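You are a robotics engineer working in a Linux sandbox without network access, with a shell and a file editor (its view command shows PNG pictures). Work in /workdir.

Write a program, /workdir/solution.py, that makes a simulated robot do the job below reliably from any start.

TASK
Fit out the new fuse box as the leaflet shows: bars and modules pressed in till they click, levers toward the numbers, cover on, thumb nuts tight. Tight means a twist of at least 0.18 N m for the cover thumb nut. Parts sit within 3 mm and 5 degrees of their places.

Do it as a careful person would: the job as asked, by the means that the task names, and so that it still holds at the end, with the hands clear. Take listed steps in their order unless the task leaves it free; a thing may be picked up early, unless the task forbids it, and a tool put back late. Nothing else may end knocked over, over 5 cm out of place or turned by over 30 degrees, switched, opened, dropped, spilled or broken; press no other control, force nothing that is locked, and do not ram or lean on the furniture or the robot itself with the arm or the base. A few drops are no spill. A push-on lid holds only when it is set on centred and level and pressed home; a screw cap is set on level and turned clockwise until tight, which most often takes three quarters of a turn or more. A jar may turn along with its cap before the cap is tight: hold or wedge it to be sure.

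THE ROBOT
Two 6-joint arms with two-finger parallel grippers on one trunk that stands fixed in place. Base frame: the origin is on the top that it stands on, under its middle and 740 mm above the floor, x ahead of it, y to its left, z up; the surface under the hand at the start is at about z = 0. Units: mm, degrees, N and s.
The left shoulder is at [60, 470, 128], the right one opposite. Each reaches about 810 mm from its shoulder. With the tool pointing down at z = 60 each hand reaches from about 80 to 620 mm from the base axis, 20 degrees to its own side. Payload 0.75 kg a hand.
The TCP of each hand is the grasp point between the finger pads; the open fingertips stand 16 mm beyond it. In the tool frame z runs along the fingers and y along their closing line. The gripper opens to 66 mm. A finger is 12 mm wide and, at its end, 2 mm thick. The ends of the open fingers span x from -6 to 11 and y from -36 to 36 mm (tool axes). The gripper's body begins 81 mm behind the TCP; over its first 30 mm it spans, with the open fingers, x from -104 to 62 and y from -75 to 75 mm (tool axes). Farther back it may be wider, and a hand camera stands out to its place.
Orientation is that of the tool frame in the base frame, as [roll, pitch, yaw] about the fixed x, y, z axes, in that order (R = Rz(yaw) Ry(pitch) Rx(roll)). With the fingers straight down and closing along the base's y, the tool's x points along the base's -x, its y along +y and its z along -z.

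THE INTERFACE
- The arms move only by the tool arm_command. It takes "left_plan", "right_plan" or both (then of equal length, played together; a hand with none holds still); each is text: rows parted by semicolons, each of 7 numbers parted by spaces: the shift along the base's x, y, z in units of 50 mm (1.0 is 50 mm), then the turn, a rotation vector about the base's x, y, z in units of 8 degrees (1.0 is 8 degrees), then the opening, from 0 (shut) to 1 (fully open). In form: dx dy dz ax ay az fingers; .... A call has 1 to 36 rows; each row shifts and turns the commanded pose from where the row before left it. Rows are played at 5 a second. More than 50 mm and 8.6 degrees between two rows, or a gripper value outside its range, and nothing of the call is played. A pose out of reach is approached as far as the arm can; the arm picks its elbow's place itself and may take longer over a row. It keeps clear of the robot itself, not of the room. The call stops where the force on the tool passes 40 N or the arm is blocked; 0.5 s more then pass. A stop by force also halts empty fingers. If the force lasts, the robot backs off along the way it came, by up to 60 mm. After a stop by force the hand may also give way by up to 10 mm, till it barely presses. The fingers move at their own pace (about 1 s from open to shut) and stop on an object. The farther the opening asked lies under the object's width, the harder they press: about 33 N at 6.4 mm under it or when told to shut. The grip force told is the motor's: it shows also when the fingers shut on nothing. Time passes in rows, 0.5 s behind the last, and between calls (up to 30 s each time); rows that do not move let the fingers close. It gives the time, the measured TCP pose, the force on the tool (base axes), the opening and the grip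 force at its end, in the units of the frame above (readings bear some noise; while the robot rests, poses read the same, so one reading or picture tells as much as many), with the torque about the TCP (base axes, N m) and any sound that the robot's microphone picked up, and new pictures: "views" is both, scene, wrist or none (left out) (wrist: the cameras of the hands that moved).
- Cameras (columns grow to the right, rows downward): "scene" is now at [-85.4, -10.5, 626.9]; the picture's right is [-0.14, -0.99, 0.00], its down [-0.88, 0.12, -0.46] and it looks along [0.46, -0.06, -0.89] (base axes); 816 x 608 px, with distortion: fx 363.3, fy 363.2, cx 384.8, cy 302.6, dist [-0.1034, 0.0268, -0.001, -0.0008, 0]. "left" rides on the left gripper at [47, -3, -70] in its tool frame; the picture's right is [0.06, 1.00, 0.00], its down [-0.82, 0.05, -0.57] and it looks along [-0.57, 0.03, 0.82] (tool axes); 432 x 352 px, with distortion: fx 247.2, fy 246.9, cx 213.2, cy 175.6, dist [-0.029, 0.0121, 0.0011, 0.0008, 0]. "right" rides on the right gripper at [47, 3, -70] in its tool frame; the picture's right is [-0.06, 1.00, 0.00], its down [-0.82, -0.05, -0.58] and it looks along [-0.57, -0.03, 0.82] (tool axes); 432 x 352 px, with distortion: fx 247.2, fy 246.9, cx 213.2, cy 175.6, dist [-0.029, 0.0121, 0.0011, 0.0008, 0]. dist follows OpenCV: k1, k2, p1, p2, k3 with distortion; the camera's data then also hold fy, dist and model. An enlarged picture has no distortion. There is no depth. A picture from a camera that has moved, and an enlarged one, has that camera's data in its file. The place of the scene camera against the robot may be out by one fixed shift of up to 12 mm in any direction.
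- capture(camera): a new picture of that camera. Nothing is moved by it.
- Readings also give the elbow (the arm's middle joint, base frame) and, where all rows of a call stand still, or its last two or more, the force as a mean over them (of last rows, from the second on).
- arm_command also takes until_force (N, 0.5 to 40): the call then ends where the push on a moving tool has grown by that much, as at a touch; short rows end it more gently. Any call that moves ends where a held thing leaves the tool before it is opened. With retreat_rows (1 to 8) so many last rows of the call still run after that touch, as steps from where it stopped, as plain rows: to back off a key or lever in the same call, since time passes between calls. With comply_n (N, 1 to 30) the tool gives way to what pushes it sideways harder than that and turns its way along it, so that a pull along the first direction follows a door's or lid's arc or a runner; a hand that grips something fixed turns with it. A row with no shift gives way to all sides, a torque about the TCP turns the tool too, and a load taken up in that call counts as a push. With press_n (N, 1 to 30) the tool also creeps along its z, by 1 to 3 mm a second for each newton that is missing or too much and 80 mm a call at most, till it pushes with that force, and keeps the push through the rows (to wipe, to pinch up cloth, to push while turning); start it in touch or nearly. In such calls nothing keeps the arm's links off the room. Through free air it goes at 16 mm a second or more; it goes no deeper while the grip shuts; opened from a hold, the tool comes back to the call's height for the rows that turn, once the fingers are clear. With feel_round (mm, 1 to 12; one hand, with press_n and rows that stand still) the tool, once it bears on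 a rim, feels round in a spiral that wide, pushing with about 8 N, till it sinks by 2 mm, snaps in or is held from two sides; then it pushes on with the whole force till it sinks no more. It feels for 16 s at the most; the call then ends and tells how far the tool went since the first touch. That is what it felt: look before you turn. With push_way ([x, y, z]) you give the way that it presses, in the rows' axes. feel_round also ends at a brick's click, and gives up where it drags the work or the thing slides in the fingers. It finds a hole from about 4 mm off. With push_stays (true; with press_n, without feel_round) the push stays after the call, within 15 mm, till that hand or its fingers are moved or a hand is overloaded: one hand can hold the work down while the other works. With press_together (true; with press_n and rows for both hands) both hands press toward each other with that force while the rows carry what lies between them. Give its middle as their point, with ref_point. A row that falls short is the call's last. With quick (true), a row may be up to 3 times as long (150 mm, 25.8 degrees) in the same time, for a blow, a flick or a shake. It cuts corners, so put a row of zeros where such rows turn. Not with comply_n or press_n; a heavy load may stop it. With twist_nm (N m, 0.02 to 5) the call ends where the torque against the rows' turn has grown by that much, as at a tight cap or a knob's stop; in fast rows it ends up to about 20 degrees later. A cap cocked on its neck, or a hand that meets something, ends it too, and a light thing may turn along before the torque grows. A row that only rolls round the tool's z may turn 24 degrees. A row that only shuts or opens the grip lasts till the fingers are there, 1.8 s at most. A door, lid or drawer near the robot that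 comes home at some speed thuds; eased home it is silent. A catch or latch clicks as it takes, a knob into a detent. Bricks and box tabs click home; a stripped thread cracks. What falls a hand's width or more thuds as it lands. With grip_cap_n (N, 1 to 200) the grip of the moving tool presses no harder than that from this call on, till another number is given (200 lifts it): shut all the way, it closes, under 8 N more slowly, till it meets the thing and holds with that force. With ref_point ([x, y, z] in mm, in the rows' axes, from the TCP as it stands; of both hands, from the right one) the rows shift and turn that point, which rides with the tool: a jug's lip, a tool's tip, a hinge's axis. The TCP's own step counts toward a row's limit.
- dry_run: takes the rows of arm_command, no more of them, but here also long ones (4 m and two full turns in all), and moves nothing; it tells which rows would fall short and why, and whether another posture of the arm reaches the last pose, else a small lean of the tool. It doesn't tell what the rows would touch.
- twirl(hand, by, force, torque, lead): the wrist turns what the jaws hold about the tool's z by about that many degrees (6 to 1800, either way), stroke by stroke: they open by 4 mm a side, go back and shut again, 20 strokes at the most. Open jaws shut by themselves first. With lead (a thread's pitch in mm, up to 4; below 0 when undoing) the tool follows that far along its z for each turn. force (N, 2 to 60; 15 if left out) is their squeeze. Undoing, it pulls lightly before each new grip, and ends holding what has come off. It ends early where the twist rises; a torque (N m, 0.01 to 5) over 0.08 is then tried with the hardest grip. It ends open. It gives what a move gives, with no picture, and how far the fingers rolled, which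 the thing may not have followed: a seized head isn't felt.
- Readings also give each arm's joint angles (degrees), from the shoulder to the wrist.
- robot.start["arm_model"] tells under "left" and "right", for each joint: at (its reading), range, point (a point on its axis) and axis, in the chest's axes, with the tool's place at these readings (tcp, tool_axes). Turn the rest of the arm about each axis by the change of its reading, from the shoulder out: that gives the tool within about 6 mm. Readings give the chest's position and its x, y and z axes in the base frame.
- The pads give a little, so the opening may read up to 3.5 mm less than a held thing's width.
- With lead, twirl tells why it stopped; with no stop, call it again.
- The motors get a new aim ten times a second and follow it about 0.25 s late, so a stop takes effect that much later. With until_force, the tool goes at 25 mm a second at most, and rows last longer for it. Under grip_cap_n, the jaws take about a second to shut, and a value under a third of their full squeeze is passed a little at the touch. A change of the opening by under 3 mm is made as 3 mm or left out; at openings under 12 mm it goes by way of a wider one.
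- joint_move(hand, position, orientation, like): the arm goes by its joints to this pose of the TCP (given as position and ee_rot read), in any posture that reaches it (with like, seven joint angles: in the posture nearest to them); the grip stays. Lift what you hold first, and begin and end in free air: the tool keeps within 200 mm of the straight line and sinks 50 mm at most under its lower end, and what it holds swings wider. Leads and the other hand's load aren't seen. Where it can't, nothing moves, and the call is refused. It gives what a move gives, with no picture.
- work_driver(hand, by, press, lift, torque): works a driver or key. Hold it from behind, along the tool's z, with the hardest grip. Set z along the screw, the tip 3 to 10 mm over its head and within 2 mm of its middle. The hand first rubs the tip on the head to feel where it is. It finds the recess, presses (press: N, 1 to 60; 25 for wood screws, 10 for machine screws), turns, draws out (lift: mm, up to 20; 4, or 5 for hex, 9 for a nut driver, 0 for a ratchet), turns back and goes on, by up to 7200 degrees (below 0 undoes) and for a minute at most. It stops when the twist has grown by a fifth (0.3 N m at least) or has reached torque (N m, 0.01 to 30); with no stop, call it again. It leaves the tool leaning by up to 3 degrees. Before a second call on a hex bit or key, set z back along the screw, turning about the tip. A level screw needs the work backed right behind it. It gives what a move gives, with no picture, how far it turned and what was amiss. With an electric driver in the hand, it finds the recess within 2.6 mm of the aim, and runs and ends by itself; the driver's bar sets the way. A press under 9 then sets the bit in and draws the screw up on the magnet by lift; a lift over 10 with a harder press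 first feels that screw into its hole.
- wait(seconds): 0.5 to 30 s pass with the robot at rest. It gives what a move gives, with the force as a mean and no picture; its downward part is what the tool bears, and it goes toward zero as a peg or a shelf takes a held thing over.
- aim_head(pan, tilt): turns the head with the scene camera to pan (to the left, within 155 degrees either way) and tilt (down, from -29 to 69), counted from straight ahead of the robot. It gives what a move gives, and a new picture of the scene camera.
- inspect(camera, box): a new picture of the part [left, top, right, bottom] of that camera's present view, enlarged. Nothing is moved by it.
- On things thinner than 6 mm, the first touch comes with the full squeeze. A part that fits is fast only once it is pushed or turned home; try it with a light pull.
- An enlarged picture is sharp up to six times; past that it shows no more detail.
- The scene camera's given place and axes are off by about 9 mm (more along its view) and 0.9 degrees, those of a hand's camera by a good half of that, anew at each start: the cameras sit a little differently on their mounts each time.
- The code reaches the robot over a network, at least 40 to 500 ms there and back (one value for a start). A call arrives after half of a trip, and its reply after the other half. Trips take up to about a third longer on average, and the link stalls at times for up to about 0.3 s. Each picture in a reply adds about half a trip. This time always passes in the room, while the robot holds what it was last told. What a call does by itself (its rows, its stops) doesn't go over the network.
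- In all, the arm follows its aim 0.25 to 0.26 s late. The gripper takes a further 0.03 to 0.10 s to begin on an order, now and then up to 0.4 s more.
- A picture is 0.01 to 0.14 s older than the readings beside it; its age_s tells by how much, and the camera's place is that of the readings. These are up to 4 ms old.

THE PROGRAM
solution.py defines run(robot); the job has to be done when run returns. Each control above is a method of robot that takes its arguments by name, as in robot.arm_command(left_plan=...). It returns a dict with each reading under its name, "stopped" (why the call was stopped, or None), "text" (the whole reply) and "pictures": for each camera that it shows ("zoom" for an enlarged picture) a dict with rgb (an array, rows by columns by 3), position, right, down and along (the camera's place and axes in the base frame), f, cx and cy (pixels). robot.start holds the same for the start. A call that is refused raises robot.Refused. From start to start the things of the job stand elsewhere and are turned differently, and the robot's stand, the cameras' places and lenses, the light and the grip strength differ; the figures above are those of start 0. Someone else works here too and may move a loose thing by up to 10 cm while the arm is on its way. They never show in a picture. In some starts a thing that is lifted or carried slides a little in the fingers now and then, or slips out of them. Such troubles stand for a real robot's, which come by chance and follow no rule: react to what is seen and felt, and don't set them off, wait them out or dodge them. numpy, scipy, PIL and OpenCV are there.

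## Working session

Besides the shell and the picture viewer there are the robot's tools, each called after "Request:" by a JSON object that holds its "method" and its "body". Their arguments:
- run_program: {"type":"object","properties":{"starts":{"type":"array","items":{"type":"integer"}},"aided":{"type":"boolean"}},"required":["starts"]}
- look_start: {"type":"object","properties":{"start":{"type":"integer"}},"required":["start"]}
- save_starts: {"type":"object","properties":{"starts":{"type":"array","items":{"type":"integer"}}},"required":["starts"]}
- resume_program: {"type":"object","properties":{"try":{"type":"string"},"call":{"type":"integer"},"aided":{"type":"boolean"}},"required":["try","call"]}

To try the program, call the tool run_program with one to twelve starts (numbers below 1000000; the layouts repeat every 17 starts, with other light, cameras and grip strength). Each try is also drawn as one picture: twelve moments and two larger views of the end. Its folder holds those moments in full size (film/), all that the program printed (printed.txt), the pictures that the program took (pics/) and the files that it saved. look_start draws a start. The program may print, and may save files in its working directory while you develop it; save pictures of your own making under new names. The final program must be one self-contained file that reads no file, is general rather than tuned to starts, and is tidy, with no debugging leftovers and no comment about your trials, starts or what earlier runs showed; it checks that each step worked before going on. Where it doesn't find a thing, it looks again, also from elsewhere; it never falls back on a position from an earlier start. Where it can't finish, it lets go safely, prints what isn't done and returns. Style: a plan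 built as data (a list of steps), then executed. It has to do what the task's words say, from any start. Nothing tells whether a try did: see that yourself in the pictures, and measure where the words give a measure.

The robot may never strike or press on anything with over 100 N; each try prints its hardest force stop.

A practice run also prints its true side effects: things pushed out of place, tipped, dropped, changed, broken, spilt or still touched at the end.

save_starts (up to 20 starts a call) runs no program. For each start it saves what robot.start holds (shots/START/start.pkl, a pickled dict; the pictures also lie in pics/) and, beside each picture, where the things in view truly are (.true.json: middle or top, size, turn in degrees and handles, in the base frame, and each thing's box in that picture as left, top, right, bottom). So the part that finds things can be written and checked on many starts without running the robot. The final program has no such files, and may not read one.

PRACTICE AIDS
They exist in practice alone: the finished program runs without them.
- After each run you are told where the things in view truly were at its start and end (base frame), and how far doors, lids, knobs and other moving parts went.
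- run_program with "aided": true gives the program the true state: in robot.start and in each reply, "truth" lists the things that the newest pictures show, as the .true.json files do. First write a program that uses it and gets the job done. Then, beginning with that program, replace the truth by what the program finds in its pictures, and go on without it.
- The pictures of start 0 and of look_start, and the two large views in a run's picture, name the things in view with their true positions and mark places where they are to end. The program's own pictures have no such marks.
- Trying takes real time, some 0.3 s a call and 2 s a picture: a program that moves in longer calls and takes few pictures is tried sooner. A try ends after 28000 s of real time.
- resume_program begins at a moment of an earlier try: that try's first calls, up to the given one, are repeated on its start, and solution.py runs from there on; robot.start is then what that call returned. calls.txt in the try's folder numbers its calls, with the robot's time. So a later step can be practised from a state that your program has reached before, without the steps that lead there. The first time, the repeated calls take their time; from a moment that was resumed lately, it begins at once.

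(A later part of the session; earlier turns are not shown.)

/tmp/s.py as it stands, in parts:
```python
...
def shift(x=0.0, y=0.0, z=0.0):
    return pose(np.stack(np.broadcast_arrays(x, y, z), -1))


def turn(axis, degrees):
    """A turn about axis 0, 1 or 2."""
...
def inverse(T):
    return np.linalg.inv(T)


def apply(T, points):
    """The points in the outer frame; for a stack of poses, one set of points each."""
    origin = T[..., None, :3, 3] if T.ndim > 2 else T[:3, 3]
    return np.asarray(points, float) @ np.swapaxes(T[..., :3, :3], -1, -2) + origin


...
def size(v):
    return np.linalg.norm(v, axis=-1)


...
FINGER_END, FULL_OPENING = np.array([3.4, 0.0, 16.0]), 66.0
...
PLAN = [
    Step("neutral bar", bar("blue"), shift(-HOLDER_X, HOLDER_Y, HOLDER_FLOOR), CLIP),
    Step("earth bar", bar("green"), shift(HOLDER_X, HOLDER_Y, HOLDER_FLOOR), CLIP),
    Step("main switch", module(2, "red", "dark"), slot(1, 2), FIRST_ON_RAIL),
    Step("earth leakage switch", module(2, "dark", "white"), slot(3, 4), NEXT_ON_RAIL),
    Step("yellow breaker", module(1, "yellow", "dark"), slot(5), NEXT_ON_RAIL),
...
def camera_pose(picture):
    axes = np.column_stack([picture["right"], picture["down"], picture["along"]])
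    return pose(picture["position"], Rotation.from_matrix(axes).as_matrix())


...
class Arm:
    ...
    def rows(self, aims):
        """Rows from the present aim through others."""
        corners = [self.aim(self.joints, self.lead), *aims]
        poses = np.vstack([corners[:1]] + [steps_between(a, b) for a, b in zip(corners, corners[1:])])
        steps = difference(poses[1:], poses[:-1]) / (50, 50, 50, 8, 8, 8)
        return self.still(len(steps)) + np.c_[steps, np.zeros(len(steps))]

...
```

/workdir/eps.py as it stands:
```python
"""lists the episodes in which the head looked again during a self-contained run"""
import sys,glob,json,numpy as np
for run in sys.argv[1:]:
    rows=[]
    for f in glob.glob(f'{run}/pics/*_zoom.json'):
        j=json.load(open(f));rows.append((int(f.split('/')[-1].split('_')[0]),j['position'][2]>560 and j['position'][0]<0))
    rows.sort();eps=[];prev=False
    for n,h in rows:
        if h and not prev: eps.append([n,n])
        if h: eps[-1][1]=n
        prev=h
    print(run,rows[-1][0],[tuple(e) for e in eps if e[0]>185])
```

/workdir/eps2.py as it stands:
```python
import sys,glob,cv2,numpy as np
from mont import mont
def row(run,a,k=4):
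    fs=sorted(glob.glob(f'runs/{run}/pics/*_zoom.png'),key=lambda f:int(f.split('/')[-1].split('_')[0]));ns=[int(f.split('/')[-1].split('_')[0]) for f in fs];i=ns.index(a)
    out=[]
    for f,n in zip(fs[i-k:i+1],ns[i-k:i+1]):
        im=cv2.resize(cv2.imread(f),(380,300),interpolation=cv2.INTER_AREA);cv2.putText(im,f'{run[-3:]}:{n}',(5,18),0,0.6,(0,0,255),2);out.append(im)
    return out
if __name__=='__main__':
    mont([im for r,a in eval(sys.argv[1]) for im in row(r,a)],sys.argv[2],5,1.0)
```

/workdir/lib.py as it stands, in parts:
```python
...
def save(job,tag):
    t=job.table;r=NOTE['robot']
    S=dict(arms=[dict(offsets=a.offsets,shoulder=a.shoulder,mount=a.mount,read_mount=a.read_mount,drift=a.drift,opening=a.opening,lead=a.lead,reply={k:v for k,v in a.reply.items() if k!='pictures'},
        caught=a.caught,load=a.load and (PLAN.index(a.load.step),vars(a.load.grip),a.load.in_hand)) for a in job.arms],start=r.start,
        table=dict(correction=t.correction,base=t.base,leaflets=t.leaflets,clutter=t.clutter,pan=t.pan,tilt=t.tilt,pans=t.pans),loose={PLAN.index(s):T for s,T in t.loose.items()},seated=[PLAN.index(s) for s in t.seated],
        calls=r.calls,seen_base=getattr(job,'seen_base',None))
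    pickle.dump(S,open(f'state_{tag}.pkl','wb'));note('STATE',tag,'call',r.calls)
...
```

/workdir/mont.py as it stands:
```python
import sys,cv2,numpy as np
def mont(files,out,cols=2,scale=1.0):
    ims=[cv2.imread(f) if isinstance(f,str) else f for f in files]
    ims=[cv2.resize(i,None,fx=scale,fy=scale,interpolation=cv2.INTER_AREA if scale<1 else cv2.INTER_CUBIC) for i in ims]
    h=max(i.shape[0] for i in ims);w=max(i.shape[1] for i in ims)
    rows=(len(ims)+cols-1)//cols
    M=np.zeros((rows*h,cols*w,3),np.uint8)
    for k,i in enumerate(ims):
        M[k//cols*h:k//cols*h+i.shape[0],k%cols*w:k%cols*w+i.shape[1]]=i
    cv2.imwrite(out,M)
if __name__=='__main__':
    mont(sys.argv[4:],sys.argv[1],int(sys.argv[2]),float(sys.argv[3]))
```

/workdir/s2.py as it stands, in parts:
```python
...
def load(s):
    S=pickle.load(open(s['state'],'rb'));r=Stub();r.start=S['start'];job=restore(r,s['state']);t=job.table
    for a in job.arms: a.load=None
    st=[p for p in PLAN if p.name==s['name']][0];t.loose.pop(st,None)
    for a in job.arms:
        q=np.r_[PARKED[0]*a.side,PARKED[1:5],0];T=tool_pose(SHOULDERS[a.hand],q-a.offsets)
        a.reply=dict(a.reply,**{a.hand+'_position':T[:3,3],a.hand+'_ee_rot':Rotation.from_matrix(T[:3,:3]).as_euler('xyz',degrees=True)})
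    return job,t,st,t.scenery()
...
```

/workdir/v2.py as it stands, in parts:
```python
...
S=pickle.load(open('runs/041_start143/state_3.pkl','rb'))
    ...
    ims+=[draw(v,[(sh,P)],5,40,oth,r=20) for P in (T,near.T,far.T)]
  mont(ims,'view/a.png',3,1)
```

Request:
{"method": "run_program", "body": {"starts": [172,173,174,175,176]}}

```text
start 172: the program ran to its end; ended at 1493 s after 1074 calls; force stops 0; side effects: none; picture: runs/056_start172/film.png
truly, at the start (base frame, mm): fuse box base middle [246.0, -49.0, 42.0], turned -83.0 degrees; fuse box cover middle [236.0, 257.0, 31.0], turned 37.0 degrees; neutral terminal bar middle [472.0, 241.0, 7.0], turned -132.0 degrees; earth terminal bar middle [496.0, 314.0, 7.0], turned -5.0 degrees; main switch middle [455.0, -331.0, 18.0], turned -174.0 degrees; earth leakage switch middle [167.0, -260.0, 18.0], turned -3.0 degrees; circuit breaker middle [318.0, -323.0, 37.0], turned -113.0 degrees; circuit breaker middle [305.0, -234.0, 37.0], turned -96.0 degrees; circuit breaker middle [261.0, -467.0, 37.0], turned -75.0 degrees; circuit breaker middle [265.0, -275.0, 37.0], turned -90.0 degrees; circuit breaker middle [222.0, -405.0, 37.0], turned -79.0 degrees; blank module middle [380.0, -451.0, 9.0], turned 31.0 degrees; cover thumb nut middle [431.0, 91.0, 9.0], turned -120.0 degrees; cover thumb nut middle [395.0, 13.0, 9.0], turned 178.0 degrees; fuse box leaflet middle [578.0, -19.0, 133.0], turned -90.0 degrees; line cleat middle [370.0, 425.0, 13.0], turned -84.0 degrees
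truly, at the end (base frame, mm): fuse box base middle [246.0, -49.0, 42.0], turned -83.0 degrees; fuse box cover middle [246.0, -49.0, 62.0], turned -83.0 degrees; neutral terminal bar middle [301.0, 4.0, 48.0], turned -83.0 degrees; earth terminal bar middle [313.0, -87.0, 48.0], turned 97.0 degrees; main switch middle [237.0, 22.0, 61.0], turned -83.0 degrees; earth leakage switch middle [242.0, -13.0, 61.0], turned -83.0 degrees; circuit breaker middle [245.0, -40.0, 62.0], turned -83.0 degrees; circuit breaker middle [248.0, -58.0, 61.0], turned -83.0 degrees; circuit breaker middle [250.0, -76.0, 61.0], turned -83.0 degrees; circuit breaker middle [252.0, -94.0, 61.0], turned -83.0 degrees; circuit breaker middle [254.0, -112.0, 61.0], turned -83.0 degrees; blank module middle [256.0, -130.0, 57.0], turned -83.0 degrees; cover thumb nut middle [199.0, -154.0, 83.0], turned 87.0 degrees; cover thumb nut middle [174.0, 41.0, 83.0], turned -41.0 degrees; wing nut middle [380.0, 525.0, 11.0], turned -98.0 degrees; wing nut middle [440.0, 570.0, 11.0], turned -70.0 degrees

start 173: the program ran to its end; ended at 1595 s after 1034 calls; force stops 0; side effects: none; picture: runs/056_start173/film.png
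truly, at the start (base frame, mm): fuse box base middle [208.0, -95.0, 42.0], turned 93.0 degrees; fuse box cover middle [211.0, 232.0, 31.0], turned 102.0 degrees; neutral terminal bar middle [411.0, 156.0, 7.0], turned -94.0 degrees; main switch middle [381.0, -98.0, 18.0], turned 3.0 degrees; earth leakage switch middle [381.0, -512.0, 18.0], turned -30.0 degrees; circuit breaker middle [282.0, -365.0, 37.0], turned -96.0 degrees; circuit breaker middle [281.0, -270.0, 37.0], turned -83.0 degrees; circuit breaker middle [220.0, -469.0, 37.0], turned -82.0 degrees; circuit breaker middle [178.0, -289.0, 37.0], turned -92.0 degrees; circuit breaker middle [318.0, -420.0, 37.0], turned -72.0 degrees; blank module middle [479.0, -384.0, 9.0], turned 23.0 degrees; cover thumb nut middle [360.0, -294.0, 9.0], turned -137.0 degrees; cover thumb nut middle [370.0, 65.0, 9.0], turned 123.0 degrees; fuse box leaflet middle [584.0, -64.0, 133.0], turned -91.0 degrees; stripped gear middle [220.0, -610.0, 10.0], turned -90.0 degrees
truly, at the end (base frame, mm): fuse box base middle [205.0, -99.0, 42.0], turned 93.0 degrees; fuse box cover middle [205.0, -98.0, 62.0], turned 93.0 degrees; main switch middle [209.0, -171.0, 61.0], turned 93.0 degrees; earth leakage switch middle [207.0, -135.0, 61.0], turned 93.0 degrees; circuit breaker middle [206.0, -108.0, 62.0], turned 93.0 degrees; circuit breaker middle [205.0, -91.0, 61.0], turned 93.0 degrees; circuit breaker middle [204.0, -73.0, 61.0], turned 92.0 degrees; circuit breaker middle [203.0, -55.0, 61.0], turned 93.0 degrees; circuit breaker middle [202.0, -37.0, 61.0], turned 92.0 degrees; blank module middle [201.0, -19.0, 58.0], turned 93.0 degrees; cover thumb nut middle [270.0, -194.0, 83.0], turned -176.0 degrees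; cover thumb nut middle [260.0, 2.0, 83.0], turned 0.0 degrees; wing nut middle [380.0, 550.0, 11.0], turned -78.0 degrees; wing nut middle [440.0, 520.0, 11.0], turned -70.0 degrees; wing nut middle [380.0, 475.0, 11.0], turned -98.0 degrees; wing nut middle [440.0, 445.0, 11.0], turned -86.0 degrees

start 174: the program ran to its end; ended at 1485 s after 1022 calls; force stops 0; side effects: none; picture: runs/056_start174/film.png
truly, at the start (base frame, mm): fuse box base middle [253.0, -214.0, 42.0], turned -86.0 degrees; fuse box cover middle [215.0, 108.0, 31.0], turned -99.0 degrees; neutral terminal bar middle [522.0, 136.0, 7.0], turned 110.0 degrees; earth terminal bar middle [402.0, 98.0, 7.0], turned 84.0 degrees; main switch middle [361.0, -425.0, 37.0], turned -93.0 degrees; earth leakage switch middle [404.0, -602.0, 18.0], turned 88.0 degrees; circuit breaker middle [367.0, -520.0, 37.0], turned -80.0 degrees; circuit breaker middle [216.0, -399.0, 37.0], turned -101.0 degrees; circuit breaker middle [275.0, -634.0, 37.0], turned -105.0 degrees; circuit breaker middle [266.0, -511.0, 37.0], turned -80.0 degrees; circuit breaker middle [163.0, -568.0, 37.0], turned -57.0 degrees; blank module middle [474.0, -482.0, 9.0], turned -16.0 degrees; cover thumb nut middle [390.0, 16.0, 9.0], turned 57.0 degrees; cover thumb nut middle [415.0, -124.0, 9.0], turned -88.0 degrees; wing nut middle [380.0, 400.0, 11.0], turned -78.0 degrees; wing nut middle [440.0, 370.0, 11.0], turned -70.0 degrees
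truly, at the end (base frame, mm): fuse box base middle [253.0, -214.0, 42.0], turned -86.0 degrees; fuse box cover middle [253.0, -213.0, 62.0], turned -86.0 degrees; main switch middle [249.0, -143.0, 61.0], turned -87.0 degrees; earth leakage switch middle [251.0, -179.0, 61.0], turned -87.0 degrees; circuit breaker middle [253.0, -206.0, 61.0], turned -86.0 degrees; circuit breaker middle [254.0, -223.0, 61.0], turned -86.0 degrees; circuit breaker middle [255.0, -241.0, 61.0], turned -86.0 degrees; circuit breaker middle [256.0, -259.0, 61.0], turned -86.0 degrees; circuit breaker middle [257.0, -277.0, 61.0], turned -86.0 degrees; blank module middle [258.0, -295.0, 58.0], turned -87.0 degrees; cover thumb nut middle [200.0, -316.0, 83.0], turned -64.0 degrees; cover thumb nut middle [187.0, -120.0, 83.0], turned -72.0 degrees; pulley bracket leaflet middle [589.0, 600.0, 133.0], turned -90.0 degrees; keeper bar middle [350.0, 600.0, 18.0], turned -90.0 degrees; wooden bar rest middle [350.0, 600.0, 7.0], turned -90.0 degrees; wing nut middle [380.0, 400.0, 11.0], turned -78.0 degrees

start 175: the program ran to its end; ended at 1462 s after 964 calls; force stops 0; side effects: none; picture: runs/056_start175/film.png
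truly, at the start (base frame, mm): fuse box base middle [204.0, 68.0, 42.0], turned -174.0 degrees; fuse box cover middle [330.0, 384.0, 31.0], turned -172.0 degrees; neutral terminal bar middle [419.0, 49.0, 7.0], turned 162.0 degrees; earth terminal bar middle [543.0, 399.0, 7.0], turned -128.0 degrees; main switch middle [416.0, -50.0, 37.0], turned -103.0 degrees; earth leakage switch middle [314.0, -401.0, 18.0], turned -19.0 degrees; circuit breaker middle [151.0, -123.0, 37.0], turned -84.0 degrees; circuit breaker middle [284.0, -82.0, 37.0], turned -113.0 degrees; circuit breaker middle [187.0, -225.0, 37.0], turned -95.0 degrees; circuit breaker middle [298.0, -165.0, 37.0], turned -53.0 degrees; circuit breaker middle [177.0, -300.0, 37.0], turned -60.0 degrees; blank module middle [436.0, -286.0, 9.0], turned -143.0 degrees; cover thumb nut middle [337.0, -238.0, 9.0], turned 15.0 degrees; cover thumb nut middle [389.0, 239.0, 9.0], turned 123.0 degrees; fuse box leaflet middle [594.0, 100.0, 133.0], turned -89.0 degrees; stripped gear middle [220.0, -460.0, 10.0], turned -90.0 degrees
truly, at the end (base frame, mm): fuse box base middle [205.0, 68.0, 42.0], turned -174.0 degrees; fuse box cover middle [206.0, 68.0, 62.0], turned -174.0 degrees; neutral terminal bar middle [257.0, 12.0, 48.0], turned 6.0 degrees; main switch middle [277.0, 75.0, 62.0], turned -174.0 degrees; earth leakage switch middle [241.0, 72.0, 61.0], turned -174.0 degrees; circuit breaker middle [214.0, 69.0, 61.0], turned -175.0 degrees; circuit breaker middle [197.0, 67.0, 61.0], turned -175.0 degrees; circuit breaker middle [178.0, 66.0, 61.0], turned -175.0 degrees; circuit breaker middle [160.0, 64.0, 61.0], turned -174.0 degrees; circuit breaker middle [143.0, 61.0, 62.0],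 turned -174.0 degrees; blank module middle [125.0, 60.0, 58.0], turned -174.0 degrees; cover thumb nut middle [101.0, 118.0, 83.0], turned 53.0 degrees; cover thumb nut middle [296.0, 138.0, 83.0], turned -24.0 degrees; gearbox leaflet middle [509.0, -675.0, 133.0], turned -90.0 degrees; line cleat middle [370.0, 525.0, 13.0], turned -84.0 degrees; gearbox cover middle [230.0, -651.0, 53.0], turned -90.0 degrees

start 176: the program ran to its end; ended at 1386 s after 958 calls; force stops 0; side effects: none; picture: runs/056_start176/film.png
truly, at the start (base frame, mm): fuse box base middle [231.0, -258.0, 42.0], turned 94.0 degrees; fuse box cover middle [180.0, 66.0, 31.0], turned -179.0 degrees; neutral terminal bar middle [367.0, -31.0, 7.0], turned -8.0 degrees; earth terminal bar middle [375.0, 88.0, 7.0], turned 144.0 degrees; main switch middle [401.0, -629.0, 18.0], turned -1.0 degrees; earth leakage switch middle [386.0, -514.0, 18.0], turned -167.0 degrees; circuit breaker middle [267.0, -520.0, 37.0], turned -89.0 degrees; circuit breaker middle [239.0, -437.0, 37.0], turned -92.0 degrees; circuit breaker middle [154.0, -647.0, 37.0], turned -79.0 degrees; circuit breaker middle [281.0, -476.0, 37.0], turned -90.0 degrees; circuit breaker middle [208.0, -553.0, 37.0], turned -90.0 degrees; blank module middle [257.0, -634.0, 9.0], turned 70.0 degrees; cover thumb nut middle [135.0, -67.0, 9.0], turned 24.0 degrees; cover thumb nut middle [392.0, -410.0, 9.0], turned -122.0 degrees; wing nut middle [380.0, 400.0, 11.0], turned -78.0 degrees; wing nut middle [440.0, 370.0, 11.0], turned -70.0 degrees
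truly, at the end (base frame, mm): fuse box base middle [231.0, -259.0, 42.0], turned 94.0 degrees; fuse box cover middle [231.0, -259.0, 62.0], turned 94.0 degrees; main switch middle [236.0, -331.0, 61.0], turned 94.0 degrees; earth leakage switch middle [234.0, -295.0, 61.0], turned 94.0 degrees; circuit breaker middle [232.0, -268.0, 62.0], turned 94.0 degrees; circuit breaker middle [231.0, -250.0, 61.0], turned 94.0 degrees; circuit breaker middle [229.0, -232.0, 61.0], turned 93.0 degrees; circuit breaker middle [228.0, -214.0, 61.0], turned 94.0 degrees; circuit breaker middle [227.0, -196.0, 61.0], turned 94.0 degrees; blank module middle [225.0, -178.0, 57.0], turned 94.0 degrees; cover thumb nut middle [284.0, -156.0, 83.0], turned -63.0 degrees; cover thumb nut middle [298.0, -352.0, 83.0], turned 30.0 degrees; pulley bracket leaflet middle [589.0, 600.0, 133.0], turned -90.0 degrees; keeper bar middle [350.0, 600.0, 18.0], turned -90.0 degrees; wooden bar rest middle [350.0, 600.0, 7.0], turned -90.0 degrees; wing nut middle [380.0, 400.0, 11.0], turned -78.0 degrees
```

```bash
cd /workdir; cat runs/056_start*/printed.txt; python eps.py runs/056_start*; cat > chk.py <<'E'
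from lib import *
import json
from v2 import S
mount=S['arms'][0]['read_mount']
B={167:(262,-31,-88),168:(202,-41,73),169:(286,-107,-90),170:(234,-80,-91),171:(285,-239,-88),172:(246,-49,-83),173:(208,-95,93),174:(253,-214,-86),175:(204,68,-174),176:(231,-258,94)}
ims=[]
for s,(x,y,a) in B.items():
    run=glob.glob(f'runs/05[56]_start{s}')[0];base=shift(x,y)@turn(2,a);rows=[]
    for f in sorted(glob.glob(f'{run}/pics/*_zoom.json'),key=lambda f:int(f.split('/')[-1].split('_')[0])):
        j={k:np.array(v) for k,v in json.load(open(f)).items()};T=inverse(base)@camera_pose(j)@inverse(mount)
        rows.append((f[:-4]+'png',apply(T,FINGER_END)))
    for k in (0,1,9):
        p=PLAN[k].seat[:3,3];near=[i for i,(f,t) in enumerate(rows) if size((t-p)[:2])<(30 if k<2 else 14) and t[2]<150 and i>40]
        f=rows[near[-1]][0];im=cv2.resize(cv2.imread(f),(330,269),interpolation=cv2.INTER_AREA);cv2.putText(im,f"{s}:{f.split('/')[-1][:-9]}",(5,18),0,0.6,(0,0,255),2);ims.append(im)
mont(ims,'view/a.png',6,1.0)
E
python chk.py
```

```text
runs/056_start172 1131 [(213, 238)]
runs/056_start173 1092 [(228, 250)]
runs/056_start174 1078 [(292, 325)]
runs/056_start175 1020 [(211, 238)]
runs/056_start176 1016 [(610, 619)]
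```

View /workdir/view/a.png

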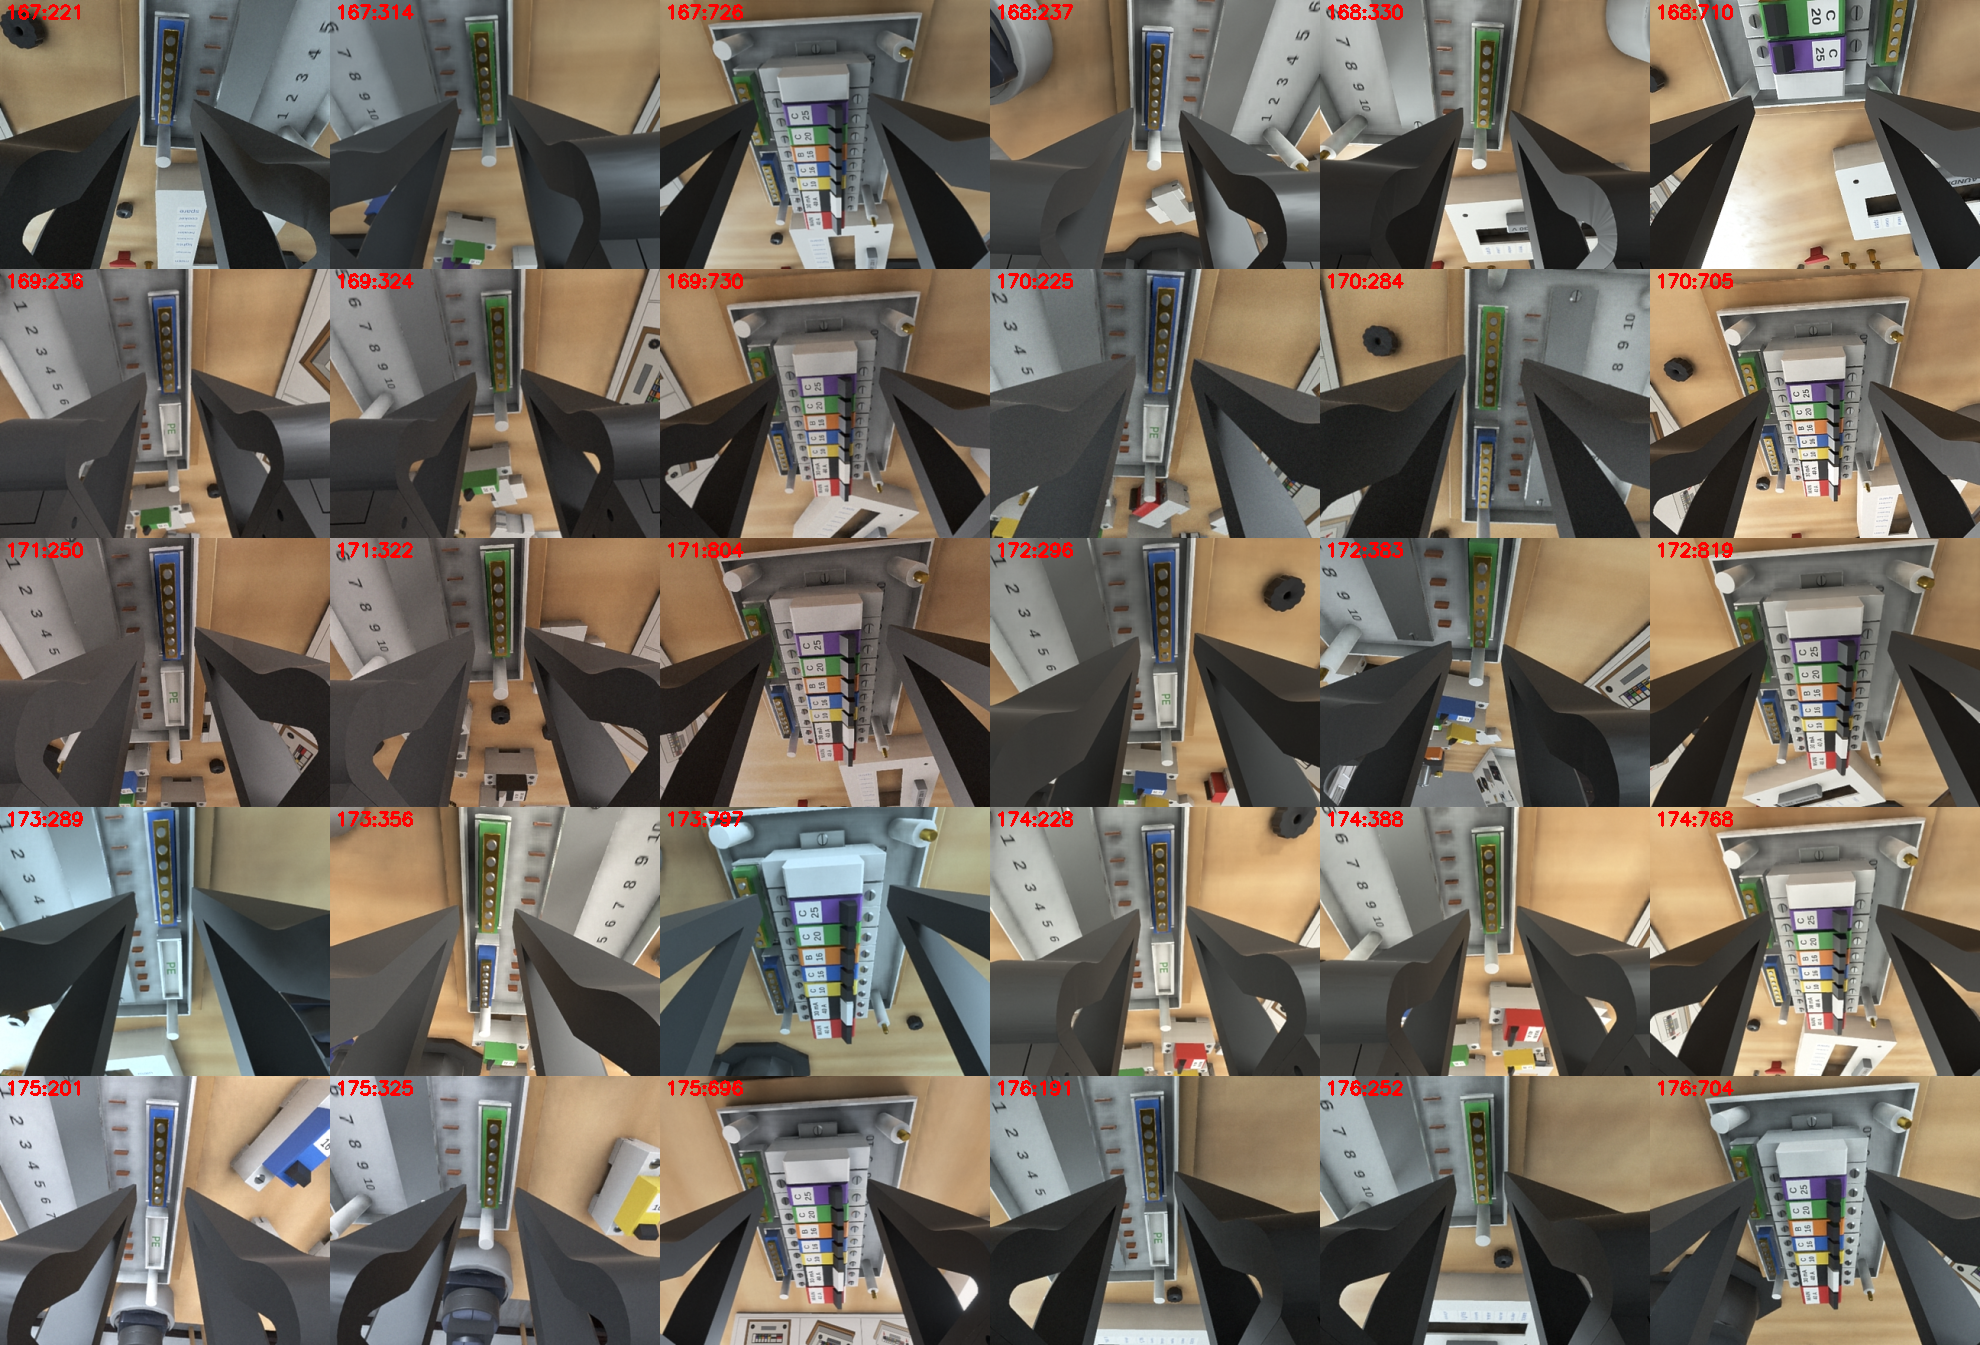

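```bash
cd /workdir && python eps2.py "[('055_start170',327),('055_start171',331),('055_start171',708),('055_start171',821)]" view/a.png; python eps2.py "[('056_start172',213),('056_start173',228),('056_start174',292),('056_start175',211),('056_start176',610)]" view/b.png; ls runs/055_start168/film
```

```text
00_0s.png
01_48s.png
02_92s.png
03_162s.png
04_225s.png
05_354s.png
06_494s.png
07_653s.png
08_810s.png
09_1008s.png
10_1244s.png
11_1510s.png
```

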